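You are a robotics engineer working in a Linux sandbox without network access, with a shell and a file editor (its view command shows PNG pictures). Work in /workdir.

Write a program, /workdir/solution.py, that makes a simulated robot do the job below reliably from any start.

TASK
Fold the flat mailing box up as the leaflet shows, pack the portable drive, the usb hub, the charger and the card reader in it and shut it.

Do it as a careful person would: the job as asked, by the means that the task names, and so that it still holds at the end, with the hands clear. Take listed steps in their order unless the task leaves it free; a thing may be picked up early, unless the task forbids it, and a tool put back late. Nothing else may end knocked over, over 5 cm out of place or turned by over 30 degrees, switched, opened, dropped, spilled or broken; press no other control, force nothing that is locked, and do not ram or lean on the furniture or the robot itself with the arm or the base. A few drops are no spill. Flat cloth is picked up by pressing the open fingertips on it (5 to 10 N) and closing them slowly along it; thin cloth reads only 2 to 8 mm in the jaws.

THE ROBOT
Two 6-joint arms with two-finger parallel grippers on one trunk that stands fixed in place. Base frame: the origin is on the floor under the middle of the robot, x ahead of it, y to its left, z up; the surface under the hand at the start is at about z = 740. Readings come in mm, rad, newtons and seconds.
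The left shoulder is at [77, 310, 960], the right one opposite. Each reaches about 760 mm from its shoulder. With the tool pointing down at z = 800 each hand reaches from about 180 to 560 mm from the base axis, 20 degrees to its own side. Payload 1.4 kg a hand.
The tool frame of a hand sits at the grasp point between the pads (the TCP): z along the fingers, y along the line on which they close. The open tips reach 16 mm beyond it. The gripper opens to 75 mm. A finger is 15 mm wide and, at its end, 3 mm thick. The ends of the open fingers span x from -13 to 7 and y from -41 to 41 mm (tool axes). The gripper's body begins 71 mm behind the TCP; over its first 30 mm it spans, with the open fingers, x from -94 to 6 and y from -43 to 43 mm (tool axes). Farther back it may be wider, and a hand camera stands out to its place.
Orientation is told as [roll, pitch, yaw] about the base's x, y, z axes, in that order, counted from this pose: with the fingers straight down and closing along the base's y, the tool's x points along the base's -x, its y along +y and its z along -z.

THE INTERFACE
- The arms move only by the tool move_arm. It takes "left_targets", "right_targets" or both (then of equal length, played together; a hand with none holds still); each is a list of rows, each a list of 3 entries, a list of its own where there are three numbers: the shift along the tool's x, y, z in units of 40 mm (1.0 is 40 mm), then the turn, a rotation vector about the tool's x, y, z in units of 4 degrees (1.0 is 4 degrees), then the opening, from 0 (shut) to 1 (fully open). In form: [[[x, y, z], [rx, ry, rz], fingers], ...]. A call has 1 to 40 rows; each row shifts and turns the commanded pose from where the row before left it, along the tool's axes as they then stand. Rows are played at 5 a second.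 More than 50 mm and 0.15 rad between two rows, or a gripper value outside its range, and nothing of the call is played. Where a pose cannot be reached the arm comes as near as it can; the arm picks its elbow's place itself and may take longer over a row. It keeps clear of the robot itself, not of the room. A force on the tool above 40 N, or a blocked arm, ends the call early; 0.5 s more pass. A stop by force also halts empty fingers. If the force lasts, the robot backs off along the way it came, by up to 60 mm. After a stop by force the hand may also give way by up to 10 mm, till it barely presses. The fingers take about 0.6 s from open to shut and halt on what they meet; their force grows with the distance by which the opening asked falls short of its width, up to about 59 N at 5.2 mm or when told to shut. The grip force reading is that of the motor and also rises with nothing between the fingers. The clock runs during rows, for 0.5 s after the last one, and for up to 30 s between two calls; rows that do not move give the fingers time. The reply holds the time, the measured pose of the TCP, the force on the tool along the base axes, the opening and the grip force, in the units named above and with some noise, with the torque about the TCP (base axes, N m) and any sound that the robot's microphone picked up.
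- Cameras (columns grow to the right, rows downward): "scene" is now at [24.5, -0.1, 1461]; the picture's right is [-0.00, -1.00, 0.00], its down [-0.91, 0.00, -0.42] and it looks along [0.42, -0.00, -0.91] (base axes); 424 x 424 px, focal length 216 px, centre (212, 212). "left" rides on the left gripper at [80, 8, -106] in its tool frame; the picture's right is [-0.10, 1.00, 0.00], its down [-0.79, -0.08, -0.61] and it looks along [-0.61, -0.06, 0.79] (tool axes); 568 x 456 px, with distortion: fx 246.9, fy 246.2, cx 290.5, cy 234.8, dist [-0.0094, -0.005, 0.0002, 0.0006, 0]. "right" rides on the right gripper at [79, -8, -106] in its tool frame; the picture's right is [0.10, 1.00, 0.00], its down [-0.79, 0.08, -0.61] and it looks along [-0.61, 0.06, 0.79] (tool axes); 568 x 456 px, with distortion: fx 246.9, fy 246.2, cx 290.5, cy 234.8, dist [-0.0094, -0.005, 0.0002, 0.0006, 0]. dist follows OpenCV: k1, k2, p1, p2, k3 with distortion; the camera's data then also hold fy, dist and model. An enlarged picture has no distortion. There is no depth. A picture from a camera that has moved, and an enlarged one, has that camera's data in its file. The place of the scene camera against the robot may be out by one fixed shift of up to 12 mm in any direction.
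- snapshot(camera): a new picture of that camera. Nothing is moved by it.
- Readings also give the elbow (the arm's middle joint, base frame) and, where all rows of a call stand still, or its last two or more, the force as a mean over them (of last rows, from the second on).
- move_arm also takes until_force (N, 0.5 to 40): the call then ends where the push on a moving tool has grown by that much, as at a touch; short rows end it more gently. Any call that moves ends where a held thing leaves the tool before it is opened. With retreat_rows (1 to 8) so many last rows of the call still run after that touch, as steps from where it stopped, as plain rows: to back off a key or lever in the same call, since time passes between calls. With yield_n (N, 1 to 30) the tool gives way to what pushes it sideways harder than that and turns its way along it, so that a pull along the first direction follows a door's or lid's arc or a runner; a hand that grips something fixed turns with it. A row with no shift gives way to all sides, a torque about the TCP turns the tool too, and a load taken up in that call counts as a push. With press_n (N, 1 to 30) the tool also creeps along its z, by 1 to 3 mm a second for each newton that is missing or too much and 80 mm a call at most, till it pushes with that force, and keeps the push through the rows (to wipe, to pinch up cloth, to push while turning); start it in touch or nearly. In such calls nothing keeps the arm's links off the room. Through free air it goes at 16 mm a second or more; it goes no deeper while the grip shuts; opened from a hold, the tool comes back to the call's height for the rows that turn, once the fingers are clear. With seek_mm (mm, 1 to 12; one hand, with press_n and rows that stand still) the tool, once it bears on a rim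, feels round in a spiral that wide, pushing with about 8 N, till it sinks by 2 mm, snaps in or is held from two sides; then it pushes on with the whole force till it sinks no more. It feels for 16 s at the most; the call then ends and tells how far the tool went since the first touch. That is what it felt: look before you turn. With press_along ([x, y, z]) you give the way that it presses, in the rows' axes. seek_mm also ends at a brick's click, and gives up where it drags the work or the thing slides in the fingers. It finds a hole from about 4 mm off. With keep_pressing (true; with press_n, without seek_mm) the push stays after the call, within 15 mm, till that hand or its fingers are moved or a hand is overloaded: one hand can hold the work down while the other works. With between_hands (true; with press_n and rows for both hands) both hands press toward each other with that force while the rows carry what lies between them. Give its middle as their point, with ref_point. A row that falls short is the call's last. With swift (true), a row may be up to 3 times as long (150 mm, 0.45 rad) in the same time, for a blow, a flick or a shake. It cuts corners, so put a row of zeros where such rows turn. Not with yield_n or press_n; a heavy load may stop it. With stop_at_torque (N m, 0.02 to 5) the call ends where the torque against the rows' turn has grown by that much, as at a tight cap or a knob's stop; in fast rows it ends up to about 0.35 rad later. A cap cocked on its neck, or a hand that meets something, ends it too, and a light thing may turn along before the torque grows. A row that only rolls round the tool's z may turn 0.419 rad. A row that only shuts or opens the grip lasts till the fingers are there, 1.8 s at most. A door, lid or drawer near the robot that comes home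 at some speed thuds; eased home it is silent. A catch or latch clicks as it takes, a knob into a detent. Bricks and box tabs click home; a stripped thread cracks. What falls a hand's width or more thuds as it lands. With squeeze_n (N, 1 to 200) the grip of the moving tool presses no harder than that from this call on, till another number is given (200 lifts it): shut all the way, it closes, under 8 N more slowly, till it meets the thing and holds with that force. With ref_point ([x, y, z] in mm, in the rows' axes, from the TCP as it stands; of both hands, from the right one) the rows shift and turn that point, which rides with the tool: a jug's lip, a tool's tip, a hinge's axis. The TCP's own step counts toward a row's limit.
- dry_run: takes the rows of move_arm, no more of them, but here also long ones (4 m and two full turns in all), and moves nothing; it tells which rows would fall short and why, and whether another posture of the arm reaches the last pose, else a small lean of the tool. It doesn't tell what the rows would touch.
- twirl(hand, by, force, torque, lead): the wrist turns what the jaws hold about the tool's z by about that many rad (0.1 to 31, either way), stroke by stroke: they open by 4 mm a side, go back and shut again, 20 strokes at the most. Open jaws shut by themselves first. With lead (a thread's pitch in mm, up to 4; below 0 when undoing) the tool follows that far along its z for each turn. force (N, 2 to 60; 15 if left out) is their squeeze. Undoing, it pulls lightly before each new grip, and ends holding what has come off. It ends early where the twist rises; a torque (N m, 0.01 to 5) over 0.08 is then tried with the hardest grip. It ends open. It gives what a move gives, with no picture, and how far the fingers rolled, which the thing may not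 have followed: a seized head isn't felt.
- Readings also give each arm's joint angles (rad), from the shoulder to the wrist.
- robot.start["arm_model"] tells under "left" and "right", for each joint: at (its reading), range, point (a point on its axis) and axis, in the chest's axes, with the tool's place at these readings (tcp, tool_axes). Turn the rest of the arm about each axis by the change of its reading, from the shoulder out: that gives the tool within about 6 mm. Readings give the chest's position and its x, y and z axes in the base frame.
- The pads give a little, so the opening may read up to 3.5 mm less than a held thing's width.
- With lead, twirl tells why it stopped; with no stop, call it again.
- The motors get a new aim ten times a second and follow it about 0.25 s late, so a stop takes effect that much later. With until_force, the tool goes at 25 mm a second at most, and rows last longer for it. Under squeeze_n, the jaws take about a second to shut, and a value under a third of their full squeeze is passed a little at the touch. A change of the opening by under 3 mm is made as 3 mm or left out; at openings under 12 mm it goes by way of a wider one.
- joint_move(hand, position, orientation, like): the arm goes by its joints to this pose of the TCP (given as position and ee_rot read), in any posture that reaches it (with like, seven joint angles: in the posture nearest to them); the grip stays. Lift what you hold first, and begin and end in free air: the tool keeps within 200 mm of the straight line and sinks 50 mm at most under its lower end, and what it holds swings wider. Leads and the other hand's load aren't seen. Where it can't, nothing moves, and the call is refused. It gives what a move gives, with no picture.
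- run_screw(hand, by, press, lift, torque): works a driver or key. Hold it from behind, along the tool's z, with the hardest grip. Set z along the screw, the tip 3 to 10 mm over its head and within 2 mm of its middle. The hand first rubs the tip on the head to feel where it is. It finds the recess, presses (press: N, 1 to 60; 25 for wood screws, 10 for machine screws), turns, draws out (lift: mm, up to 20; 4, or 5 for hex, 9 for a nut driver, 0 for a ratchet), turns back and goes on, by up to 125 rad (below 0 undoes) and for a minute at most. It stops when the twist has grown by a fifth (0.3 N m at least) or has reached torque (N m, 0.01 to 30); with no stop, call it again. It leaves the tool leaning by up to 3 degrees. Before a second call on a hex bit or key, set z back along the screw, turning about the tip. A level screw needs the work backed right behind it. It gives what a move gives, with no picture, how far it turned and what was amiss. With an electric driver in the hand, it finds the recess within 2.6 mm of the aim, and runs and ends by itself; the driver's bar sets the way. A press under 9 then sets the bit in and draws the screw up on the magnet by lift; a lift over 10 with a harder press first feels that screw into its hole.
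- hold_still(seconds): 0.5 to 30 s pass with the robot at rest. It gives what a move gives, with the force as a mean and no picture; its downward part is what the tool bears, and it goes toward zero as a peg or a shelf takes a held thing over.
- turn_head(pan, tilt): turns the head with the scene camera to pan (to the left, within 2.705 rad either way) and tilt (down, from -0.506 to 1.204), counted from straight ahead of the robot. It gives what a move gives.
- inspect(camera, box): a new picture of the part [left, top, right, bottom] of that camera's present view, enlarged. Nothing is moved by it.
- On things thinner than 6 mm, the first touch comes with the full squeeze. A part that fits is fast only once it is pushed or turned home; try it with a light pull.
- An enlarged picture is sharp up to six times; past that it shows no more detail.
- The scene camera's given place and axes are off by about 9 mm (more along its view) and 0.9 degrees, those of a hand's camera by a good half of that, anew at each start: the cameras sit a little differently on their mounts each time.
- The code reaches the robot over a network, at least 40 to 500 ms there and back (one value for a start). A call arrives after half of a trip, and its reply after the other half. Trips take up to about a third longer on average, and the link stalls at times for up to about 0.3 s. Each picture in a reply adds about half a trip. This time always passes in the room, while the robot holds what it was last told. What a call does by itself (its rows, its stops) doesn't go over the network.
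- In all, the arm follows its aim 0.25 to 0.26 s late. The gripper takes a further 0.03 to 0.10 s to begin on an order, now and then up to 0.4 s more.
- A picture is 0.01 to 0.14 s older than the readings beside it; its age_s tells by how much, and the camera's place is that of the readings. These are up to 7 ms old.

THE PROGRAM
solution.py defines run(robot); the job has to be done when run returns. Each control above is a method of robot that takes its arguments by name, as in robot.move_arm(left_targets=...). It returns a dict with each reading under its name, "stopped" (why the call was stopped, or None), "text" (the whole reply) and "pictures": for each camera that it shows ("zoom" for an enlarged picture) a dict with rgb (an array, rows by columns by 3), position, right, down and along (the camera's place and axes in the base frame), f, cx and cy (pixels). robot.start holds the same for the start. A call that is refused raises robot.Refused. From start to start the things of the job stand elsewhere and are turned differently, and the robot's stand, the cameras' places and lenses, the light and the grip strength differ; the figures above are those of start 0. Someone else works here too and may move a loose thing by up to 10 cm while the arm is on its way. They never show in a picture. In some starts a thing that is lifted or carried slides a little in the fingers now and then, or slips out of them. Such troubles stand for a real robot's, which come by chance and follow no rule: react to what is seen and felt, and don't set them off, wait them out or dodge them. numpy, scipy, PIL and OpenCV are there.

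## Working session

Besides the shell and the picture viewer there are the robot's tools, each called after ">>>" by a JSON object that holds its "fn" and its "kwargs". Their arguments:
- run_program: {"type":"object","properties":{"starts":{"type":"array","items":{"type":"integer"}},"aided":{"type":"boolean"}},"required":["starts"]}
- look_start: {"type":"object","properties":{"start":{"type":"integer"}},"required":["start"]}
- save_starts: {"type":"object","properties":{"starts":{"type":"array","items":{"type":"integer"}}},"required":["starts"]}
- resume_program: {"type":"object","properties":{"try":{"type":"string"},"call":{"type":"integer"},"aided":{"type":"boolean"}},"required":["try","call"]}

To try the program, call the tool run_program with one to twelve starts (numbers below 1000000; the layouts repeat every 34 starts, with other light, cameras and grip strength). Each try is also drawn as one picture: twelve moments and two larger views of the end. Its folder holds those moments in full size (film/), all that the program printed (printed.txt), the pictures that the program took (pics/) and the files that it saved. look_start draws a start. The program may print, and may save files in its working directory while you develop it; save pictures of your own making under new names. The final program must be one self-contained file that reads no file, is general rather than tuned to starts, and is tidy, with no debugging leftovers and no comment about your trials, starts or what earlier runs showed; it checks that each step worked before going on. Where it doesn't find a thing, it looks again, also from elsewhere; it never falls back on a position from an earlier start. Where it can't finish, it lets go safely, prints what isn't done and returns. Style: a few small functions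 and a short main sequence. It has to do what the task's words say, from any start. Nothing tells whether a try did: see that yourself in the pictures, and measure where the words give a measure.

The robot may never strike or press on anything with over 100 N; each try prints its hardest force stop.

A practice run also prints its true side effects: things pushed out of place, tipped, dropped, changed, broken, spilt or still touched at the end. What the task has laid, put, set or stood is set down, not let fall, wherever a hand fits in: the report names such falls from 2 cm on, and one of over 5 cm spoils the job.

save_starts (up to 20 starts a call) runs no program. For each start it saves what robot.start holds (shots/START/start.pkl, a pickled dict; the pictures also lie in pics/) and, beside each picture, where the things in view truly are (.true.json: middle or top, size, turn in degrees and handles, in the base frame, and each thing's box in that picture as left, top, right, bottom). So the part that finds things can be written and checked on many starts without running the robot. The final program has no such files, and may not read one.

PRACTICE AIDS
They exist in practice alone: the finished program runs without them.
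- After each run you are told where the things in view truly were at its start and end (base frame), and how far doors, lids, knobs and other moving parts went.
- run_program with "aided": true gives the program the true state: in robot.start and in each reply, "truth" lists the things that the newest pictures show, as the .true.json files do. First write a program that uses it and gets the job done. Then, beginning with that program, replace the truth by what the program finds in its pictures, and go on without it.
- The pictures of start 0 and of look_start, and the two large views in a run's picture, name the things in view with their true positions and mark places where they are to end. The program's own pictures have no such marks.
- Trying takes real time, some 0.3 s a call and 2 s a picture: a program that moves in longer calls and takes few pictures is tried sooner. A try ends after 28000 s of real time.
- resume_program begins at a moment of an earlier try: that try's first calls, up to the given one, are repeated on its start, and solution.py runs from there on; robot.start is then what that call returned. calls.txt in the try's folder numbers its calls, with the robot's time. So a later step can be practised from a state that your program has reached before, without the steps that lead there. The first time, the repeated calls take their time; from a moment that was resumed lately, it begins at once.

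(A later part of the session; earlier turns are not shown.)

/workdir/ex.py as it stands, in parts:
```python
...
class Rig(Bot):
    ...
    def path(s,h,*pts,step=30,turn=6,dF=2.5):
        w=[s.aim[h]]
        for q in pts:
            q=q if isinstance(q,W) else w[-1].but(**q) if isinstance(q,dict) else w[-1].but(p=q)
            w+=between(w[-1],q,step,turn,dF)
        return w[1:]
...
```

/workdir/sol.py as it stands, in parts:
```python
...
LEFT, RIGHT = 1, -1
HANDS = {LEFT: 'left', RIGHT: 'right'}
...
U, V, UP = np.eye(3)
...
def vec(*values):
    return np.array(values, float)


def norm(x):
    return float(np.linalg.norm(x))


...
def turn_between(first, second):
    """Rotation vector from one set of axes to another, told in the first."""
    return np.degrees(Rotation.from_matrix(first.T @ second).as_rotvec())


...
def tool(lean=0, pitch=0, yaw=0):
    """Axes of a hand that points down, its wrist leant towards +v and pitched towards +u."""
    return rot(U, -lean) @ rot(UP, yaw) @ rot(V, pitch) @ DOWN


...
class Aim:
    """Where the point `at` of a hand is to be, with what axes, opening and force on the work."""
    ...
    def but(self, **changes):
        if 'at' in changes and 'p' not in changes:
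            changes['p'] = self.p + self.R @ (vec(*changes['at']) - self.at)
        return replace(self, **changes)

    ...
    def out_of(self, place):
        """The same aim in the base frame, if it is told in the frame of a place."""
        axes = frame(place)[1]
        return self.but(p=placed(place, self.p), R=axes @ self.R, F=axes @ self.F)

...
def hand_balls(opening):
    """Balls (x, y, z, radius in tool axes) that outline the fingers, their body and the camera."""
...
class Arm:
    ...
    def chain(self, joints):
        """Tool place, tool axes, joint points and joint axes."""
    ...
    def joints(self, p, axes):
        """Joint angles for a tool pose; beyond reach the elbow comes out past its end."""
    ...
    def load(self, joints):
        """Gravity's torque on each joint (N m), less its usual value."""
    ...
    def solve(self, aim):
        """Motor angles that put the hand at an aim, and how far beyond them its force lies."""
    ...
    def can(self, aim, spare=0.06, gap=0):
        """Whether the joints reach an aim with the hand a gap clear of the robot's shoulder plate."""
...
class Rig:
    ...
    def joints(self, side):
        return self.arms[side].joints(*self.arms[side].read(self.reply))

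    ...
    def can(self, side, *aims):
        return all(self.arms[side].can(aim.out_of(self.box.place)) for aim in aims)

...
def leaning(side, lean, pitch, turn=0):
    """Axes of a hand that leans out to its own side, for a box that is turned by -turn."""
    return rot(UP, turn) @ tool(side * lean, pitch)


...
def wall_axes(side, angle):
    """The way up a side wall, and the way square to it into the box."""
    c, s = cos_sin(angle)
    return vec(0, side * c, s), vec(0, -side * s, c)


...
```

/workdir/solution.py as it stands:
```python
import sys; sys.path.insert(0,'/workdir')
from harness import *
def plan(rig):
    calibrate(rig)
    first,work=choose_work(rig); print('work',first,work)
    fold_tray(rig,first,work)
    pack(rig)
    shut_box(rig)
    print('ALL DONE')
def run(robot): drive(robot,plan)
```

```bash
cd /workdir && grep -n -E -B1 "TROUBLE|out of reach|HOVER|not where" runs/100_start10/trace.txt | head -60 | cut -c1-330
```

```text
5-141 t182 LOOK q0.77 [ 323.  -106.    27.3] true-[ 19.  -17.   -0.3]  0.1s
6:143 HOVER portable drive q0.59 [316.5 105.5 112.5] d[-1.5 -0.5  1.5] err[-2 -1  0]
7:144 HOVER usb hub q0.41 [197.5  66.   90.8] d[0.5 0.  0.8] err[3 0 1]
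8:145 HOVER charger q0.45 [ 240.  -370.   149.2] d[-1.   0.   1.5] err[ 3 -1 -5]
9:146 HOVER card reader q0.65 [ 490.  -345.    62.2] d[0.  0.  2.2] err[ 3  1 -1]
10-work -1 [ 351. -100.    0.]
11:148 HOVER portable drive q0.59 [316.5 105.5 112.5] d[-1.5 -0.5  1.5] err[-2 -1  0]
12:149 HOVER usb hub q0.47 [198.   66.   90.8] d[1.  0.  0.8] err[4 0 1]
13:150 HOVER charger q0.45 [ 240.  -370.   149.2] d[-1.   0.   1.5] err[ 3 -1 -5]
14:151 HOVER card reader q0.65 [ 490.  -345.    62.2] d[0.  0.  2.2] err[ 3  1 -1]
15:163 HOVER portable drive q0.68 [316.5 104.5 111. ] d[ 0.  -1.  -1.5] err[-2 -2 -1]
--
25-175 t209 LOOK q0.76 [ 339.3 -121.9   27.3] true-[ 2.7 -1.1 -0.3]  0.1s
26:177 HOVER portable drive q0.58 [285.  134.5 113.2] d[-0.5  0.5 -0.8] err[-1 -1  0]
27:178 HOVER usb hub q0.41 [197.5  66.   90.8] d[0.5 0.  0.8] err[3 0 1]
28:179 HOVER charger q0.45 [ 241. -370.  150.] d[1. 0. 3.] err[ 4 -1 -4]
29:180 HOVER card reader q0.65 [ 490.  -345.    62.2] d[0.  1.  2.2] err[ 3  1 -1]
30:193 HOVER usb hub q0.29 [212.5  64.   90. ] d[15.  -2.  -0.8] err[18 -2  1]
31:moving the usb hub: it is not where it was
--
33-198 t227 LOOK q0.76 [ 339.3 -121.9   27.4] true-[ 2.7 -1.1 -0.4]  0.1s
34:200 HOVER portable drive q0.58 [285.  134.5 113.2] d[-0.5  0.5 -0.8] err[-1 -1  0]
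35:201 HOVER usb hub q0.47 [198.   66.   90.8] d[1.  0.  0.8] err[4 0 1]
36:202 HOVER charger q0.45 [ 241. -370.  150.] d[1. 0. 3.] err[ 4 -1 -4]
37:203 HOVER card reader q0.65 [ 490.  -345.    62.2] d[0.  1.  2.2] err[ 3  1 -1]
38:216 HOVER usb hub q0.29 [211.5  64.5  90. ] d[13.5 -1.5 -0.8] err[17 -2  1]
39:moving the usb hub: it is not where it was
--
41-221 t244 LOOK q0.76 [ 339.3 -121.9   27.4] true-[ 2.7 -1.1 -0.4]  0.1s
42:223 HOVER portable drive q0.57 [285.  134.5 113.2] d[-0.5 -0.5 -0.8] err[-1 -1  0]
43:224 HOVER usb hub q0.41 [197.5  66.   90.8] d[0.5 0.  0.8] err[3 0 1]
44:225 HOVER charger q0.45 [ 241. -370.  150.] d[1. 0. 3.] err[ 4 -1 -4]
45:226 HOVER card reader q0.65 [ 490.  -345.    62.2] d[0.  1.  2.2] err[ 3  1 -1]
46:239 HOVER usb hub q0.29 [211.   64.   89.2] d[13.5 -2.  -1.5] err[17 -2  0]
--
51-245 t266 LOOK q0.76 [ 339.3 -121.9   27.4] true-[ 2.7 -1.1 -0.4]  0.1s
52:247 HOVER portable drive q0.51 [285.  134.5 114. ] d[ 0.5 -0.5  0. ] err[-1 -1  1]
53:248 HOVER usb hub q0.50 [222.  191.5  87. ] d[0.  0.5 0. ] err[ 0  0 -1]
54:249 HOVER charger q0.45 [ 241. -370.  150.] d[1. 0. 3.] err[ 4 -1 -4]
55:250 HOVER card reader q0.65 [ 490.  -345.    62.2] d[0.  1.  2.2] err[ 3  1 -1]
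56-279 hold_down:988 l[-1 59 11] lag[1 -1 1] F[1 0 1]  
57:   TROUBLE in play: a pose was out of reach
58:280 hold_down:989 l[0 64 -2] lag[0 0 0] F[1 0 22]   left hand out of reach, approached as far as the arm can: row 7 (row 7: the arm would meet the robot's body; short by 3.0 mm and 0.017 rad)
59:folding the side walls up: a pose was out of reach
60:   TROUBLE in play: a pose was out of reach
61:281 let_go:729 l[-1 65 -1] lag[0 0 0] F[1 -2 18]   left hand out of reach, approached as far as the arm can: row 5 (row 5: the arm would meet the robot's body; short by 15.0 mm and 0.0 rad)
--
75-305 t330 LOOK q0.78 [ 339.3 -122.1   27.4] true-[ 2.7  0.1 -0.4] RS=82(80) RFE=-26(-26) RBE=-26(nan) 0.4s
76:307 HOVER portable drive q0.53 [285.  134.5 114. ] d[0.5 0.  0. ] err[-1  1  1]
77:308 HOVER usb hub q0.48 [222.5 191.   87.8] d[ 0.  -0.5 -0.8] err[ 0  1 -1]
78:309 HOVER charger q0.44 [ 240.  -370.   149.2] d[-1.   0.   1.5] err[ 3  0 -5]
79:310 HOVER card reader q0.64 [ 490.  -345.    62.2] d[0.  0.  2.2] err[ 3  2 -1]
--
85-343 t348 LOOK q0.82 [ 351.  -101.8    0.6] true-[ 3.  -1.2 -0.6]  0.1s
86:345 HOVER portable drive q0.54 [285.  134.5 114. ] d[0.5 0.  0. ] err[-1 -1  0]
87:346 HOVER usb hub q0.48 [222.5 191.   87.8] d[ 0.  -0.5 -0.8] err[ 0  0 -1]
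88:347 HOVER charger q0.44 [ 240.  -370.   149.2] d[-1.   0.   1.5] err[ 3 -1 -5]
89:348 HOVER card reader q0.64 [ 490.  -345.    62.2] d[0.  0.  2.2] err[ 3  1 -1]
--
99-386 fold_side:1096 l[-5 140 -2] lag[5 -72 16] F[4 12 28] LS=4 
```

```bash
cd /workdir && cat > tmp/t5.py <<'EOF'
import sys,pickle; sys.path.insert(0,'/workdir')
from sol import *
np.set_printoptions(precision=2,suppress=True,linewidth=200)
S=pickle.load(open('runs/100_start14/rigs.pkl','rb')); st=S[sorted(S)[0]]; arm=st['arms'][LEFT]
for start in (vec(673.5,111,99),vec(673,112,97.5),vec(594.5,146,82.5)):
  away=np.degrees(np.arctan2(*(start-arm.base)[1::-1]))-start[2]
  for pitch,turn in itertools.product((0,-15,-30,-40,-46),(0,)):
    for F in (0,5,8):
        a=Aim((0,0,18),tool(0,pitch,away+turn),at=(np.clip(-pitch,-7,7),0,16),F=-F*UP).out_of(start)
        j,g,room=arm.solve(a)
        if room>0: print(start,pitch,F,'j',j,'give',g,'room %.2f'%room,'off',arm.chain(j+g)[0]-arm.chain(j)[0],'%.0f'%norm(arm.chain(j+g)[0]-arm.chain(j)[0]))
EOF
python3 tmp/t5.py; grep -l "blocked" runs/*/trace.txt | tail -20; grep -h -B1 "was blocked" runs/09*/trace.txt | grep -v "^  \|^[a-z]" | cut -c1-170 | head -30
```

```text
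[673.5 111.   99. ] -40 0 j [-0.3   1.25  0.79  0.41 -0.   -0.  ] give [0. 0. 0. 0. 0. 0.] room 0.34 off [0. 0. 0.] 0
[673.5 111.   99. ] -40 5 j [-0.3   1.25  0.79  0.41 -0.   -0.  ] give [ 0.    0.04  0.02  0.06  0.   -0.  ] room 0.34 off [-27.07   8.34 -38.34] 48
[673.5 111.   99. ] -40 8 j [-0.3   1.25  0.79  0.41 -0.   -0.  ] give [ 0.    0.06  0.04  0.1   0.   -0.  ] room 0.34 off [-44.61  13.75 -59.58] 76
[673.5 111.   99. ] -46 0 j [-0.3   1.14  1.06  0.13 -0.   -0.  ] give [0. 0. 0. 0. 0. 0.] room 0.61 off [0. 0. 0.] 0
[673.5 111.   99. ] -46 5 j [-0.3   1.14  1.06  0.13 -0.   -0.  ] give [ 0.    0.04  0.02  0.07  0.   -0.  ] room 0.61 off [-29.58   9.12 -41.42] 52
[673.5 111.   99. ] -46 8 j [-0.3   1.14  1.06  0.13 -0.   -0.  ] give [ 0.    0.06  0.04  0.12  0.   -0.  ] room 0.61 off [-48.93  15.08 -64.21] 82
[673.  112.   97.5] -40 0 j [-0.3   1.24  0.8   0.4   0.    0.  ] give [0. 0. 0. 0. 0. 0.] room 0.35 off [0. 0. 0.] 0
[673.  112.   97.5] -40 5 j [-0.3   1.24  0.8   0.4   0.    0.  ] give [0.   0.04 0.02 0.06 0.   0.  ] room 0.35 off [-27.09   8.31 -38.26] 48
[673.  112.   97.5] -40 8 j [-0.3   1.24  0.8   0.4   0.    0.  ] give [0.   0.06 0.04 0.1  0.   0.  ] room 0.35 off [-44.64  13.7  -59.47] 76
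[673.  112.   97.5] -46 0 j [-0.3   1.14  1.07  0.13  0.    0.  ] give [0. 0. 0. 0. 0. 0.] room 0.62 off [0. 0. 0.] 0
[673.  112.   97.5] -46 5 j [-0.3   1.14  1.07  0.13  0.    0.  ] give [ 0.    0.04  0.02  0.07  0.   -0.  ] room 0.62 off [-29.6    9.08 -41.35] 52
[673.  112.   97.5] -46 8 j [-0.3   1.14  1.07  0.13  0.    0.  ] give [ 0.    0.06  0.04  0.12  0.   -0.  ] room 0.62 off [-48.95  15.02 -64.09] 82
[594.5 146.   82.5] -30 0 j [-0.28  0.99  1.23  0.4  -0.   -0.  ] give [0. 0. 0. 0. 0. 0.] room 0.78 off [0. 0. 0.] 0
[594.5 146.   82.5] -30 5 j [-0.28  0.99  1.23  0.4  -0.   -0.  ] give [ 0.    0.03  0.02  0.04  0.   -0.  ] room 0.78 off [-22.24   6.41 -26.42] 35
[594.5 146.   82.5] -30 8 j [-0.28  0.99  1.23  0.4  -0.   -0.  ] give [ 0.    0.05  0.03  0.07  0.   -0.  ] room 0.78 off [-36.27  10.46 -41.17] 56
[594.5 146.   82.5] -40 0 j [-0.28  0.87  1.54  0.03 -0.   -0.  ] give [0. 0. 0. 0. 0. 0.] room 1.09 off [0. 0. 0.] 0
[594.5 146.   82.5] -40 5 j [-0.28  0.87  1.54  0.03 -0.   -0.  ] give [ 0.    0.03  0.02  0.06  0.   -0.  ] room 1.09 off [-27.05   7.8  -30.65] 42
[594.5 146.   82.5] -40 8 j [-0.28  0.87  1.54  0.03 -0.   -0.  ] give [ 0.    0.05  0.03  0.1   0.   -0.  ] room 1.09 off [-44.28  12.77 -47.44] 66
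[594.5 146.   82.5] -46 0 j [-0.28  0.84  1.68 -0.18 -0.   -0.  ] give [0. 0. 0. 0. 0. 0.] room 1.22 off [0. 0. 0.] 0
[594.5 146.   82.5] -46 5 j [-0.28  0.84  1.68 -0.18 -0.   -0.  ] give [ 0.    0.03  0.02  0.07  0.   -0.  ] room 1.19 off [-29.06   8.38 -33.58] 45
[594.5 146.   82.5] -46 8 j [-0.28  0.84  1.68 -0.18 -0.   -0.  ] give [ 0.    0.05  0.03  0.12  0.   -0.  ] room 1.17 off [-47.78  13.78 -51.87] 72
runs/079_start2/trace.txt
runs/095_start3/trace.txt
runs/098_start10/trace.txt
runs/100_start14/trace.txt
502 sweep:1572 r[191 -69 20] lag[-1 0 -1] F[0 -4 3] RLW=141 
503 fold_flap:1598 r[194 -64 9] lag[0 0 0] F[-1 -1 3] RLW=167 @356,-9,2 cha:389,-65,13,y-178 rea:334,-71,11,y-177  stopped in row 7 (right hand): the arm was blocked (han
--
524 fold_flap:1589 l[178 -5 3] lag[5 5 -1] F[-3 -1 6] r[277 0 6] lag[4 0 -3] F[2 0 -4] L=3 LF=7 BW=0 
525 fold_flap:1591 l[184 0 5] lag[0 0 0] F[0 0 2] r[279 3 3] lag[0 0 0] F[-1 -1 -1] L=0 LF=5  stopped in row 5 (left hand): the arm was blocked (hand on something outside
--
171 HOVER card reader q0.64 [ 489.  -344.    62.2] d[-1.   0.   4.5] err[ 2  2 -1]
172 hover:1420   stopped in row 19 (left hand): the arm was blocked (arm near the robot's body); the commanded pose is now the measured one
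```

```bash
cd /workdir && sed -n '56,75p;96,106p' runs/100_start10/trace.txt | cut -c1-250; grep -n -A8 "HOVER usb hub" runs/100_start10/trace.txt | grep -v HOVER | tail -22 | cut -c1-300
```

```text
279 hold_down:988 l[-1 59 11] lag[1 -1 1] F[1 0 1]  
   TROUBLE in play: a pose was out of reach
280 hold_down:989 l[0 64 -2] lag[0 0 0] F[1 0 22]   left hand out of reach, approached as far as the arm can: row 7 (row 7: the arm would meet the robot's body; short by 3.0 mm and 0.017 rad)
folding the side walls up: a pose was out of reach
   TROUBLE in play: a pose was out of reach
281 let_go:729 l[-1 65 -1] lag[0 0 0] F[1 -2 18]   left hand out of reach, approached as far as the arm can: row 5 (row 5: the arm would meet the robot's body; short by 15.0 mm and 0.0 rad)
285 t286 LOOK q0.77 [ 339.3 -122.1   27.4] true-[ 3.7  0.1 -0.4] RS=-2(0) RFE=2(0) RBE=-1(nan) 0.3s
291 hold_down:988 l[-2 67 5] lag[2 -9 6] F[0 1 1]  
292 hold_down:989 l[-3 75 -3] lag[3 -17 6] F[0 0 26]  
294 come_down:998 r[0 -153 9] lag[0 -2 1] F[0 1 0]  
295 touch_table:1004 r[0 -150 0] lag[0 3 0] F[1 -2 3]  
296 pry_side:1070 r[0 -139 0] lag[0 -8 0] F[2 -13 3] l[-2 69 -1] lag[2 -11 3] F[0 7 26]  
297 pry_side:1071 r[0 -128 30] lag[0 -4 3] F[2 -12 4] RS=42 
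298 pry_side:1073 r[2 -156 20] lag[-2 1 0] F[-1 0 -1] l[-3 75 -4] lag[3 -17 6] F[-1 1 26] RS=17 
299 fold_side:1093 r[-2 -137 3] lag[2 -8 -1] F[1 -4 0]  
300 fold_side:1094 r[-2 -110 35] lag[2 -6 -1] F[2 -5 0] RS=73 
301 fold_side:1096 r[-2 -68 17] lag[2 0 -2] F[1 -7 24] RS=150 RFE=-38 RBE=-38 
302 fold_side:1098 r[0 -111 69] lag[0 1 1] F[0 0 0] RS=80 RBE=-26 RFE=-26 
303 lift_off:993 l[0 62 76] lag[0 -4 4] F[0 -1 -2]  
305 t330 LOOK q0.78 [ 339.3 -122.1   27.4] true-[ 2.7  0.1 -0.4] RS=82(80) RFE=-26(-26) RBE=-26(nan) 0.4s
383 pry_side:1073 l[-6 162 15] lag[6 -7 5] F[-1 0 -1] r[-5 -61 -1] lag[5 3 4] F[-1 -1 23] LS=6 
384 fold_side:1093 l[-2 143 4] lag[2 2 -1] F[-1 2 1]  
385 fold_side:1094 l[-2 132 29] lag[2 -16 5] F[0 8 0] LS=42 
386 fold_side:1096 l[-5 140 -2] lag[5 -72 16] F[4 12 28] LS=4 
folding the side walls up: the left hand is not where it should be
387 let_go:729 l[-13 151 109] lag[13 -83 -95] F[-1 2 0] LS=12 
389 let_go:729 r[-17 -72 112] lag[17 14 -110] F[0 1 0]  
392 t397 LOOK q0.82 [ 350.5 -103.5    0.9] true-[ 3.5 -0.5 -0.9] LS=10(nan) LFE=7(nan) LBE=2(nan) 0.3s
395 hold_down:988 r[-1 -60 11] lag[1 2 0] F[-1 0 1]  
396 hold_down:989 r[-6 -63 -1] lag[6 5 4] F[0 -1 23]  
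398 come_down:998 l[-2 155 9] lag[2 0 1] F[0 1 2]  
352-960 draw:1507 l[-126 288 71] lag[0 0 0] F[0 0 1]   left hand out of reach, approached as far as the arm can: row 2 (row 2: the arm would meet the robot's body; short by 15.0 mm and 0.0 rad)
353-moving the usb hub: a pose was out of reach
354-961 let_go:729 l[-129 290 186] lag[3 -1 -114] F[0 -1 -1]  
355-965 t951 LOOK q0.74 [346.2 -98.2   0.2] true-[ 1.8 -0.8 -0.2]  0.1s
362-   TROUBLE in play: a pose was out of reach
363-1007 draw:1507 l[-126 289 74] lag[0 0 0] F[0 -1 0]   left hand out of reach, approached as far as the arm can: row 2 (row 2: the arm would meet the robot's body; short by 17.0 mm and 0.0 rad)
364-moving the usb hub: a pose was out of reach
365-1008 let_go:729 l[-129 290 188] lag[2 -1 -114] F[2 0 0]  
366-1012 t972 LOOK q0.74 [346.2 -98.2   0.2] true-[ 1.8 -0.8 -0.2]  0.2s
372-   TROUBLE in play: a pose was out of reach
373-1022 draw:1507 l[-125 292 69] lag[0 0 0] F[-1 1 1]   left hand out of reach, approached as far as the arm can: row 2 (row 2: the arm would meet the robot's body; short by 13.0 mm and 0.0 rad)
374-moving the usb hub: a pose was out of reach
375-1023 let_go:729 l[-127 294 184] lag[2 -2 -115] F[-1 0 -1]  
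376-1027 t988 LOOK q0.74 [346.2 -98.2   0.2] true-[ 1.8 -0.8 -0.2]  0.1s
377-1028 WEAK portable drive q0.62 [376. -59.  90.] d err[ 5 -1 -1]
384-   TROUBLE in play: a pose was out of reach
385-1069 draw:1507 l[-126 289 74] lag[0 0 0] F[0 0 0]   left hand out of reach, approached as far as the arm can: row 2 (row 2: the arm would meet the robot's body; short by 17.0 mm and 0.0 rad)
386-moving the usb hub: a pose was out of reach
387-1070 let_go:729 l[-129 291 188] lag[3 -2 -113] F[0 1 -2]  
388-1074 t1009 LOOK q0.74 [346.2 -98.2   0.2] true-[ 1.8 -0.8 -0.2]  0.1s
393-ENDED GiveUp('packing the usb hub') [('plan', 7), ('pack', 1580)]
394-end t=1009 calls=1079 real=1792 cpu=77
```

```bash
cd /workdir && sed -n '1060,1075p' runs/100_start10/calls.txt | cut -c1-400; sed -n '340,353p' runs/100_start10/trace.txt | cut -c1-200; cat runs/099*/printed.txt | head -60 | cut -c1-200; ls runs | tail -8
```

```text
1060 997.5 s dry_run
1061 997.5 s dry_run
1062 997.7 s dry_run
1063 997.7 s dry_run
1064 997.8 s dry_run
1065 998.0 s dry_run
1066 999.2 s move_arm
1067 1000.3 s hold_still
1068 1000.3 s snapshot
1069 1001.5 s move_arm
1070 1003.7 s move_arm
1071 1004.5 s joint_move
1072 1005.3 s joint_move
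1073 1008.9 s move_arm
1074 1009.0 s inspect
1075 1009.2 s inspect
   TROUBLE in play: a pose was out of reach
913 draw:1507 l[-127 288 76] lag[0 0 0] F[-1 0 0]   left hand out of reach, approached as far as the arm can: row 2 (row 2: the arm would meet the robot's body; short by 19.0 mm and 0.0 rad)
moving the usb hub: a pose was out of reach
914 let_go:729 l[-130 290 189] lag[2 -3 -113] F[1 0 -1]  
918 t930 LOOK q0.74 [346.2 -98.2   0.2] true-[ 1.8 -0.8 -0.2]  0.1s
920 HOVER portable drive q0.38 [376.5 -58.5  90. ] d[0.5 0.5 0. ] err[ 5  0 -1]
921 HOVER usb hub q0.50 [221.5 191.   87. ] d[-0.5  0.  -0.8] err[-2  0 -1]
922 HOVER charger q0.42 [ 380.5 -150.    85.5] d[0.5 0.  1.5] err[ 2  0 -5]
923 HOVER card reader q0.68 [ 321. -145.   90.] d[-0.5  1.   0.8] err[1 0 0]
941 HOVER usb hub q0.83 [221.  188.5  88.5] d[-0.5 -2.5  1.5] err[-2 -2  0]
959 HOVER usb hub q0.84 [221.  190.   88.5] d[0.  1.5 0. ] err[-2 -1  0]
   TROUBLE in play: a pose was out of reach
960 draw:1507 l[-126 288 71] lag[0 0 0] F[0 0 1]   left hand out of reach, approached as far as the arm can: row 2 (row 2: the arm would meet the robot's body; short by 15.0 mm and 0.0 rad)
moving the usb hub: a pose was out of reach
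right hand would fall short: row 26, 27, 28, 29, 30, 31, 32 (row 26: the arm would meet the robot's body; short by 7.0 mm and 0.0 rad; no clear posture reaches the last pose from here)
left hand would fall short: row 23, 24, 25, 26, 27, 28, 29, 30, 31, 32 (row 23: the arm would meet the robot's body; short by 6.0 mm and 0.0 rad; no clear posture reaches the last pose from here)
420 282.12948775291443
098_start12
098_start14
098_start9
099_start10
100_start10
100_start12
100_start13
100_start14
```

View /workdir/runs/100_start10/film.png

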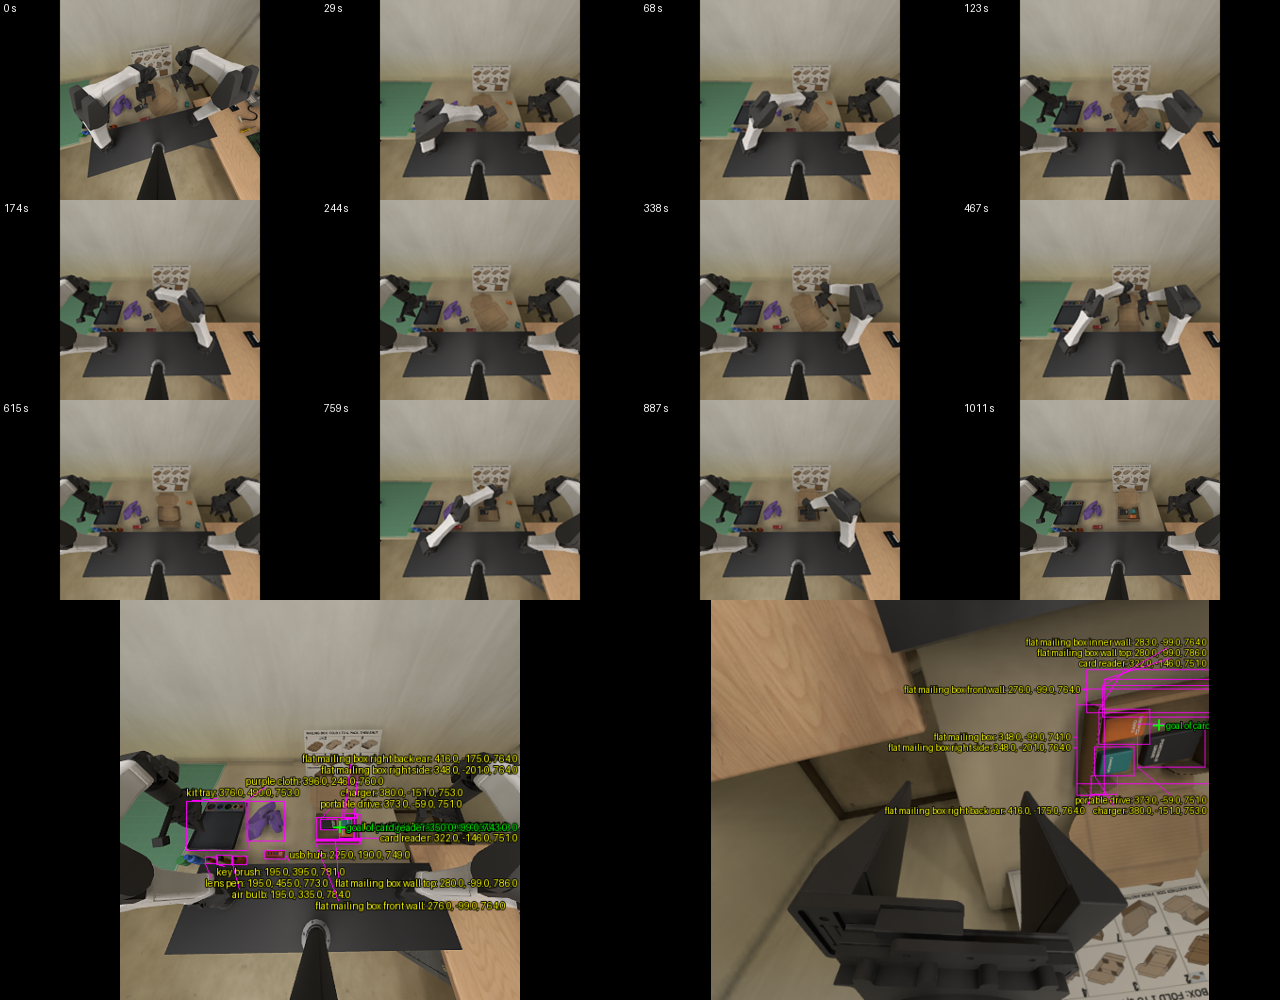

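```bash
cd /workdir && ls runs/099_start10 tmp | head -40; cat runs/099_start10/solution.py 2>/dev/null | head -40; cat > tmp/t6.py <<'EOF'
import sys,pickle; sys.path.insert(0,'/workdir')
from sol import *
np.set_printoptions(precision=2,suppress=True,linewidth=200)
S=pickle.load(open('runs/100_start10/rigs.pkl','rb')); st=S[sorted(S)[-1]]
start=vec(221,190,88.5)
for side in HANDS:
  arm=st['arms'][side]
  away=np.degrees(np.arctan2(*(start-arm.base)[1::-1]))-start[2]
  for pitch,turn in itertools.product((0,-15,15,-30,30),(0,45,-45,90,-90)):
        a=Aim((0,0,18),tool(0,pitch,away+turn),at=(np.clip(-pitch,-7,7),0,16)).out_of(start)
        j,g,room=arm.solve(a); p,ax=arm.chain(j)[:2]; cam=p+ax@vec(82,0,-108)
        if room>0.05: print(side,pitch,turn,'j',j,'room %.2f'%room,arm.can(a,0.08),arm.can(a.but(F=-8*UP),0,45),'cam',cam,'r',norm((cam-arm.base)[:2]).round())
EOF
python3 tmp/t6.py
```

```text
runs/099_start10:
calls.txt
dry.pkl
film
film.png
pics
printed.txt
solution.py

tmp:
a.png
b.png
body.py
body2.py
c.png
d1.txt
d2.txt
d3.txt
dry.txt
e1.py
e2.py
e3.py
e4.py
ed.py
evalplan.txt
exp_front.py
full_plan.py
g_tray_old.py
l0.png
l1.png
lay_a.png
layouts.png
looks.pkl
plan.txt
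pnp.pkl
rigs.pkl
src_089
t.py
t2.py
t3.py
import sys; sys.path.insert(0,'/workdir')
from harness import *
def run(robot):
    rig=Rig(robot); rng=np.random.default_rng(0); out=[]; t0=time.time()
    while len(out)<420 and time.time()-t0<420:
        side=LEFT if len(out)%3 else RIGHT; arm=rig.arms[side]
        R=tool(side*rng.uniform(-15,45),rng.uniform(-35,35),side*rng.uniform(-110,110)*rng.choice([0.3,1]))
        y=side*rng.uniform(-150,380); z=rng.uniform(725,800) if rng.random()<0.6 else rng.uniform(800,900); g=float(rng.choice([0,75]))
        xs=[x for x in np.arange(400,90,-10.) if arm.solve(Aim((x,y,z),R,g))[2]>0.05]
        if len(xs)<8 or xs[0]<330 or np.any(np.diff(xs)<-11): continue
        poses=[(vec(xs[0],y,950)-R@TIP*0,R)]+[(vec(x,y,z)-R@TIP,R) for x in xs]
        p,A=arm.told[:2]; rows=[]
        for q,B in poses:
            rows.append([(A.T@(q-p)/40).tolist(),(turn_between(A,B)/4).tolist(),g/75]); p,A=q,B
        try: r=robot.dry_run(**{arm.name+'_targets':rows})
        except robot.Refused as e: print(e); continue
        out.append((side,poses,g,r['text']))
        if len(out)<3: print(r['text'][:700])
    pickle.dump((out,robot.start['arm_model'],{s:a.base for s,a in rig.arms.items()}),open('dry.pkl','wb')); print(len(out),time.time()-t0)Traceback (most recent call last):
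  File "/workdir/tmp/t6.py", line 12, in <module>
    if room>0.05: print(side,pitch,turn,'j',j,'room %.2f'%room,arm.can(a,0.08),arm.can(a.but(F=-8*UP),0,45),'cam',cam,'r',norm((cam-arm.base)[:2]).round())
                                                                                                                          ^^^^^^^^^^^^^^^^^^^^^^^^^^^^^^
AttributeError: 'float' object has no attribute 'round'
```

```bash
cd /workdir && sed -i "s/norm((cam-arm.base)\[:2\]).round()/round(norm((cam-arm.base)[:2]))/" tmp/t6.py && python3 tmp/t6.py; cat > tmp/t7.py <<'EOF'
import sys,pickle,re; sys.path.insert(0,'/workdir')
from sol import *
np.set_printoptions(precision=0,suppress=True,linewidth=200)
out,model,bases=pickle.load(open('runs/099_start10/dry.pkl','rb'))
S=pickle.load(open('runs/100_start10/rigs.pkl','rb')); st=S[sorted(S)[-1]]
rows=[]
for side,poses,g,text in out:
    m=re.search(r"row (\d+): the arm would meet the robot's body; short by ([\d.]+)",text)
    if not m: continue
    k=int(m.group(1))-1; p,R=poses[k]; p=p+vec(float(m.group(2)),0,0)
    b=hand_balls(g); P=p+b[:,:3]@R.T; cam=P[-2]; arm=st['arms'][side]
    x,_,z=P.T-b[:,3]; gap=np.min(np.maximum(x-163,z-843))
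    rows.append((gap,k,side,*p,*cam,norm((cam-arm.base)[:2]),*np.degrees(arm.joints(p,R))))
rows=np.array(sorted(rows)); print(len(rows)); print(rows[::-1][:40])
EOF
python3 tmp/t7.py
```

```text
1 0 0 j [-0.6   0.25  2.49  0.37 -0.02  0.01] room 0.56 True False cam [153.06 233.85 877.65] r 114
1 0 45 j [-0.46  0.22  2.53  0.36 -0.02  0.65] room 0.52 True False cam [141.54 172.91 879.78] r 151
1 0 -45 j [-0.74  0.22  2.53  0.36 -0.02 -0.64] room 0.52 True False cam [204.6  268.29 876.84] r 148
1 0 90 j [-0.37  0.14  2.65  0.33 -0.02  1.35] room 0.41 True False cam [176.93 121.28 882.52] r 214
1 0 -90 j [-0.83  0.13  2.65  0.33 -0.02 -1.34] room 0.41 False False cam [265.87 255.88 877.99] r 211
1 -15 0 j [-0.6   0.04  2.73  0.08 -0.02  0.01] room 0.33 False False cam [135.64 245.53 854.77] r 93
1 -15 45 j [-0.59  0.05  2.71  0.16  0.16  0.77] room 0.35 False False cam [119.76 167.22 857.16] r 146
1 -15 -45 j [-0.61  0.05  2.71  0.17 -0.21 -0.75] room 0.35 True False cam [202.02 289.72 853.95] r 142
1 -15 90 j [-0.59  0.08  2.66  0.37  0.24  1.57] room 0.39 False False cam [163.92 100.79 859.59] r 225
1 -15 -90 j [-0.61  0.09  2.66  0.37 -0.28 -1.55] room 0.39 True False cam [279.85 274.27 854.97] r 221
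1 15 0 j [-0.6   0.47  2.25  0.66 -0.02  0.01] room 0.80 True False cam [175.08 218.96 896.33] r 141
1 15 45 j [-0.37  0.42  2.34  0.58 -0.16  0.55] room 0.71 True False cam [168.46 179.14 897.97] r 162
1 15 -45 j [-0.83  0.42  2.34  0.58  0.12 -0.53] room 0.71 True False cam [208.48 241.74 895.55] r 160
1 15 90 j [-0.19  0.27  2.58  0.37 -0.26  1.16] room 0.47 True False cam [192.52 146.12 900.33] r 203
1 15 -90 j [-1.01  0.26  2.58  0.37  0.22 -1.14] room 0.47 False False cam [248.75 233.5  896.32] r 200
1 -30 0 j [-0.6  -0.16  3.   -0.26 -0.02  0.01] room 0.06 False False cam [118.07 257.24 825.7 ] r 72
1 -30 45 j [-0.81 -0.06  2.87 -0.01  0.41  0.94] room 0.18 False False cam [ 97.05 160.88 828.04] r 144
1 -30 -45 j [-0.39 -0.05  2.87 -0.01 -0.46 -0.92] room 0.18 True False cam [199.69 312.08 824.69] r 140
1 -30 90 j [-0.84  0.16  2.61  0.48  0.49  1.85] room 0.21 False False cam [149.93  80.56 829.29] r 237
1 -30 -90 j [-0.36  0.17  2.6   0.48 -0.53 -1.84] room 0.22 True False cam [293.34 293.55 824.87] r 233
1 30 0 j [-0.6   0.72  1.98  0.94 -0.02  0.01] room 0.60 True False cam [206.02 197.84 905.77] r 178
1 30 45 j [-0.3   0.66  2.11  0.83 -0.25  0.43] room 0.71 True False cam [205.78 186.95 906.72] r 185
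1 30 -45 j [-0.91  0.65  2.11  0.82  0.21 -0.42] room 0.71 True False cam [214.56 204.65 905.14] r 182
1 30 90 j [-0.03  0.49  2.45  0.49 -0.45  0.94] room 0.60 True False cam [213.89 179.29 908.24] r 196
1 30 -90 j [-1.18  0.47  2.46  0.49  0.41 -0.92] room 0.60 False False cam [225.76 202.53 905.32] r 192
-1 0 90 j [1.35 1.2  0.75 1.15 0.   1.43] room 0.30 False False cam [290.85 164.39 887.79] r 519
-1 0 -90 j [ 1.18  1.19  0.77  1.14  0.01 -1.54] room 0.32 True False cam [139.36 225.   888.35] r 531
-1 -15 0 j [ 1.27  1.07  0.98  0.78  0.   -0.06] room 0.53 False False cam [177.85  99.52 860.66] r 416
-1 -15 45 j [1.27 1.1  0.93 0.88 0.19 0.71] room 0.48 True False cam [257.79 101.09 861.24] r 447
-1 -15 -45 j [ 1.26  1.1   0.93  0.89 -0.18 -0.82] room 0.48 False False cam [120.06 154.44 862.45] r 458
-1 -15 90 j [1.27 1.17 0.78 1.14 0.27 1.51] room 0.33 False False cam [312.87 158.34 863.75] r 523
-1 -15 -90 j [ 1.26  1.17  0.78  1.16 -0.26 -1.62] room 0.33 False False cam [117.95 233.4  865.38] r 536
-1 15 90 j [ 1.43  1.29  0.63  1.23 -0.26  1.35] room 0.18 False False cam [263.43 171.84 907.03] r 514
-1 15 -90 j [ 1.11  1.26  0.69  1.19  0.27 -1.46] room 0.24 True False cam [165.76 214.56 906.5 ] r 525
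-1 -30 0 j [ 1.27  0.83  1.52  0.23 -0.01 -0.06] room 1.07 False False cam [171.22  81.38 830.84] r 397
-1 -30 45 j [1.2  0.9  1.35 0.47 0.39 0.72] room 0.90 True False cam [268.88  83.42 830.93] r 437
-1 -30 -45 j [ 1.34  0.91  1.33  0.5  -0.39 -0.85] room 0.88 False False cam [ 99.89 147.41 833.02] r 449
-1 -30 90 j [1.17 1.21 0.72 1.21 0.53 1.62] room 0.27 True False cam [334.61 151.79 832.83] r 529
-1 -30 -90 j [ 1.36  1.23  0.67  1.25 -0.52 -1.73] room 0.22 False False cam [ 96.17 241.33 835.68] r 542
242
[[  74.   15.   -1.  260. -338.  911.  138. -328.  969.   83.   -1.  -32.  146.   39.  -10.    8.]
 [  62.   17.   -1.  242. -220.  889.  147. -284.  961.   88.   -4.  -11.  142.   43.   35.    7.]
 [  60.   16.    1.  255.  228.  868.  146.  267.  937.   92.    3.  -16.  149.   29.  -28.    5.]
 [  53.   17.    1.  243.  287.  849.  149.  267.  945.   95.    8.  -12.  147.   36.   -9.   17.]
 [  51.   25.    1.  174.  352.  913.  164.  386. 1044.  134.  -18.  -19.  143.   69.   18.  -52.]
 [  50.   24.   -1.  178. -312.  915.  112. -298. 1033.   52.  -16.  -16.  135.   68.    6.   -5.]
 [  49.   25.    1.  164.  215.  910.  174.  317.  999.  115.  -45.  -36.  144.   62.   -7.  -53.]
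 [  48.   28.    1.  140.  169.  909.   94.   94. 1012.  209.  -47.  -32.  143.   67.    4.  109.]
 [  47.   22.    1.  189.  237.  907.   90.  205.  995.  100.   -7.  -43.  150.   55.   -6.   42.]
 [  44.   19.   -1.  226. -232.  829.  140. -268.  927.   86.    8.   -4.  147.   33.   14.   -3.]
 [  44.   18.    1.  229.  362.  909.  120.  352.  989.   79.   44.  -14.  137.   54.  -29.  -13.]
 [  43.   21.    1.  209.  232.  904.  223.  215. 1037.  184.   21.  -28.  153.   60.  -28.   88.]
 [  39.   24.   -1.  181. -215.  905.  117. -265. 1014.   67.   25.  -14.  135.   61.    9.    1.]
 [  38.   19.   -1.  225. -159.  815.  229. -267.  896.  172.   41.   -3.  147.   25.   12.   52.]
 [  37.   26.    1.  161.  237.  906.  104.  330.  987.   53.  -18.  -34.  145.   62.  -18.  -30.]
 [  37.   20.    1.  221.  153.  818.  199.   76.  928.  264.  -31.   -2.  147.   34.   -1.  106.]
 [  35.   27.    1.  151.  214.  895.   79.  237. 1008.   66.    1.  -25.  150.   59.  -27.   19.]
 [  34.   18.   -1.  234. -188.  851.  115. -228.  902.   91.    7.  -28.  165.   11.   28.  -20.]
 [  33.   20.   -1.  216. -187.  851.  110. -224.  927.   91.   20.  -23.  155.   27.   13.  -19.]
 [  33.   31.    1.  112.  182.  899.  130.  289.  981.   71.  -74.  -42.  149.   56.   -2.  -32.]
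 [  32.   22.    1.  198.  219.  893.  124.  254. 1001.   79.  -15.  -12.  137.   56.  -13.    7.]
 [  32.   22.    1.  204.   -8.  865.  183.   16.  997.  309.  -41.   11.  142.    4.  -38.  104.]
 [  32.   21.    1.  207.  -87.  857.  229.   46.  874.  305.  -62.   15.  126.   -1.  -24.  -29.]
 [  32.   21.    1.  211.  222.  824.  133.  292.  910.   74.   10.   11.  147.   34.  -42.  -11.]
 [  31.   21.    1.  202.   34.  875.  156.  144.  940.  183.  -61.   -1.  131.   26.   -3.   -5.]
 [  29.   20.   -1.  210.  -80.  862.  108.  -85.  951.  221.   41.  -21.  163.    2.    9.  -82.]
 [  28.   24.   -1.  180. -186.  868.  137. -285.  950.   79.   17.   -5.  142.   49.   32.   22.]
 [  28.   22.   -1.  203. -285.  850.  172. -399.  915.  149.   -8.  -11.  146.   53.   26.   73.]
 [  28.   22.   -1.  201. -250.  847.  131. -255.  963.   84.   26.    0.  139.   49.   -8.   -8.]
 [  27.   22.    1.  202.   76.  861.  148.  168.  946.  159.  -55.    1.  131.   34.   -4.   -0.]
 [  26.   22.   -1.  198. -255.  869.  128. -254.  985.   82.   23.   -4.  137.   55.   -7.  -10.]
 [  26.   21.    1.  210.  305.  851.  142.  270.  962.   87.    1.   -4.  141.   48.    5.   17.]
 [  26.   22.   -1.  202. -286.  805.  139. -290.  926.   80.   19.    9.  144.   38.  -11.    2.]
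 [  26.   20.    1.  220.  347.  810.  139.  313.  913.   80.   13.   -1.  148.   31.    4.    5.]
 [  25.   18.    1.  235.  242.  818.  243.  187.  942.  215.    7.   -5.  154.   33.  -13.   87.]
 [  25.   19.    1.  229.  332.  808.  174.  242.  893.  128.   13.  -12.  157.   24.    9.   47.]
 [  24.   20.   -1.  217. -198.  746.  214. -173.  880.  199.   -1.   29.  150.   13.   24.  -68.]
 [  24.   19.    1.  217.  -17.  847.  101.   -6.  916.  309.  -60.    2.  150.  -12.    8.   85.]
 [  24.   21.   -1.  211. -211.  847.  190. -196.  980.  167.  -11.   -5.  155.   37.   29.  -63.]
 [  24.   19.    1.  229.  351.  798.  197.  264.  896.  142.   24.   -3.  153.   25.    3.   47.]]
```

```bash
cd /workdir && cat > tmp/t8.py <<'EOF'
import sys,pickle; sys.path.insert(0,'/workdir')
from sol import *
np.set_printoptions(precision=2,suppress=True,linewidth=200)
def show(n,arm,a):
    j,g,room=arm.solve(a); A,B=arm.chain(j+g)[:2],arm.chain(j)[:2]
    print(n,'give',g,'off',A[0]-B[0],'%.0f mm %.1f deg'%(norm(A[0]-B[0]),norm(turn_between(A[1],B[1]))))
for run in ('095_start3','098_start9','100_start14'):
    S=pickle.load(open(f'runs/{run}/rigs.pkl','rb')); st=S[sorted(S)[-1]]; A=st['arms']; print(run)
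    for side in HANDS:
        inward=-side*V; crease=vec(190,97*side,0)
        show('wing press',A[side],Aim(crease+27*inward+7*UP,leaning(side,25,-16),0,-22*UP,(3,0,16)).out_of(vec(345,-10,0)))
        show('wing hold',A[-side],Aim((180,-45*side,2),leaning(-side,20,-28),0,-15*UP).out_of(vec(345,-10,0)))
        show('side press',A[side],Aim((0,side*68,15),leaning(side,20,0),0,22*wall_axes(side,164)[1]).out_of(vec(391,-50,0)))
        show('side hold',A[side],Aim((0,side*58,2),leaning(side,15,-10),0,-22*UP+6.5*side*V).out_of(vec(391,-50,0)))
        show('pry',A[side],Aim((0,side*147,2),leaning(side,-2,0),0,-13*side*V-3*UP).out_of(vec(391,-50,0)))
    show('tuck hold',A[LEFT],Aim((183,0,2),leaning(LEFT,35,-5,90),0,-21*UP).out_of(vec(380,60,-90)))
    show('roll hold',A[LEFT],Aim((42,12,2),leaning(LEFT,27,0),0,-24*UP).out_of(vec(391,-50,0)))
    show('ridge',A[LEFT],Aim((-67,77,50),leaning(LEFT,28,5),0,-28*UP).out_of(vec(391,-50,0)))
EOF
python3 tmp/t8.py; grep -h "was blocked" runs/095_start3/trace.txt | cut -c1-260
```

```text
095_start3
wing press give [ 0.    0.14  0.08  0.18  0.15 -0.05] off [-90.11  57.74 -98.68] 146 mm 23.9 deg
wing hold give [ 0.    0.1   0.06  0.2  -0.04  0.02] off [-80.57 -45.53 -78.38] 121 mm 20.6 deg
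side press give [-0.03  0.1   0.05 -0.02  0.08 -0.01] off [-29.44  21.5  -55.68] 67 mm 8.8 deg
side hold give [ 0.03  0.13  0.09  0.23  0.19 -0.06] off [-73.95 106.12 -68.95] 147 mm 27.7 deg
pry give [-0.05 -0.   -0.03 -0.17 -0.2   0.06] off [ 12.73 -75.1   14.42] 78 mm 16.4 deg
wing press give [ 0.    0.14  0.08  0.18 -0.14  0.04] off [-93.74 -54.27 -95.83] 145 mm 24.0 deg
wing hold give [ 0.    0.1   0.06  0.19  0.04 -0.03] off [-77.9   47.97 -79.19] 121 mm 20.4 deg
side press give [ 0.03  0.09  0.04 -0.03 -0.05  0.01] off [-29.56  -8.9  -41.55] 52 mm 6.6 deg
side hold give [-0.03  0.11  0.08  0.18 -0.19  0.05] off [-75.89 -79.86 -52.29] 122 mm 23.8 deg
pry give [ 0.06  0.   -0.01 -0.11  0.23 -0.06] off [ 8.67 66.65  6.29] 68 mm 14.9 deg
tuck hold give [ 0.    0.13  0.08  0.22  0.17 -0.06] off [ -60.69   94.86 -105.54] 154 mm 26.2 deg
roll hold give [ 0.    0.15  0.08  0.11  0.22 -0.05] off [-55.72  76.24 -96.78] 135 mm 22.1 deg
ridge give [ 0.    0.12  0.08  0.07  0.29 -0.06] off [-34.12  73.07 -74.33] 110 mm 21.8 deg
098_start9
wing press give [ 0.    0.14  0.08  0.14  0.15 -0.05] off [-81.12  55.11 -95.18] 137 mm 21.9 deg
wing hold give [ 0.    0.1   0.06  0.17 -0.05  0.03] off [-74.94 -42.74 -71.71] 112 mm 18.8 deg
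side press give [-0.03  0.1   0.04 -0.06  0.08 -0.01] off [-21.5   15.85 -54.56] 61 mm 7.0 deg
side hold give [ 0.03  0.13  0.09  0.19  0.19 -0.05] off [-65.89  99.03 -65.01] 136 mm 25.5 deg
pry give [-0.05 -0.   -0.02 -0.17 -0.2   0.06] off [ 13.51 -75.06  11.06] 77 mm 16.3 deg
wing press give [ 0.    0.14  0.08  0.14 -0.15  0.05] off [-82.32 -51.68 -91.51] 134 mm 21.7 deg
wing hold give [ 0.    0.1   0.06  0.17  0.05 -0.02] off [-73.58  45.53 -74.06] 114 mm 18.9 deg
side press give [ 0.03  0.09  0.04 -0.07 -0.06  0.01] off [-18.8   -7.16 -41.79] 46 mm 5.1 deg
side hold give [-0.03  0.11  0.07  0.13 -0.21  0.05] off [-63.54 -74.88 -49.31] 110 mm 21.5 deg
pry give [ 0.05  0.   -0.01 -0.1   0.23 -0.06] off [ 9.62 64.95  5.26] 66 mm 14.6 deg
tuck hold give [ 0.    0.13  0.08  0.19  0.18 -0.05] off [-55.71  89.74 -99.89] 145 mm 24.4 deg
roll hold give [ 0.    0.14  0.08  0.06  0.22 -0.05] off [-47.06  70.52 -94.39] 127 mm 20.2 deg
ridge give [ 0.    0.12  0.07  0.01  0.29 -0.06] off [-23.8   66.25 -73.04] 101 mm 20.0 deg
100_start14
wing press give [ 0.    0.14  0.08  0.11  0.16 -0.05] off [-74.35  53.42 -93.84] 131 mm 20.6 deg
wing hold give [ 0.    0.09  0.06  0.16 -0.05  0.02] off [-72.92 -40.61 -68.23] 108 mm 18.0 deg
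side press give [-0.03  0.1   0.04 -0.08  0.09 -0.01] off [-15.79  12.72 -54.78] 58 mm 6.1 deg
side hold give [ 0.03  0.13  0.08  0.16  0.2  -0.05] off [-59.49  94.31 -63.26] 128 mm 23.9 deg
pry give [-0.05 -0.   -0.02 -0.17 -0.2   0.06] off [ 13.69 -74.58   8.99] 76 mm 16.2 deg
wing press give [ 0.    0.14  0.08  0.12 -0.15  0.04] off [-79.   -49.2  -88.19] 128 mm 20.6 deg
wing hold give [ 0.    0.1   0.06  0.15  0.05 -0.02] off [-69.99  43.88 -71.03] 109 mm 17.8 deg
side press give [ 0.02  0.09  0.04 -0.08 -0.06  0.01] off [-15.23  -5.06 -40.98] 44 mm 4.3 deg
side hold give [-0.03  0.11  0.07  0.12 -0.21  0.05] off [-59.06 -71.98 -46.97] 104 mm 20.3 deg
pry give [ 0.05  0.   -0.01 -0.11  0.23 -0.06] off [10.27 64.82  3.65] 66 mm 14.6 deg
tuck hold give [ 0.    0.13  0.07  0.16  0.19 -0.05] off [-50.85  85.5  -96.81] 139 mm 23.1 deg
roll hold give [ 0.    0.14  0.07  0.03  0.23 -0.05] off [-40.4   66.75 -94.03] 122 mm 19.0 deg
ridge give [ 0.    0.12  0.07 -0.02  0.3  -0.06] off [-16.    61.91 -73.6 ] 97 mm 19.1 deg
   TROUBLE in play: stopped in row 7 (right hand): the arm was blocked (hand on something outside); the commanded pose is now the measured one
503 fold_flap:1598 r[194 -64 9] lag[0 0 0] F[-1 -1 3] RLW=167 @356,-9,2 cha:389,-65,13,y-178 rea:334,-71,11,y-177  stopped in row 7 (right hand): the arm was blocked (hand on something outside); the commanded pose is now the measured one
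folding the lid wings: stopped in row 7 (right hand): the arm was blocked (hand on something outside); the commanded pose is now the measured one
   TROUBLE in play: stopped in row 5 (left hand): the arm was blocked (hand on something outside); the commanded pose is now the measured one
525 fold_flap:1591 l[184 0 5] lag[0 0 0] F[0 0 2] r[279 3 3] lag[0 0 0] F[-1 -1 -1] L=0 LF=5  stopped in row 5 (left hand): the arm was blocked (hand on something outside); the commanded pose is now the measured one
folding the tuck flap: stopped in row 5 (left hand): the arm was blocked (hand on something outside); the commanded pose is now the measured one
```

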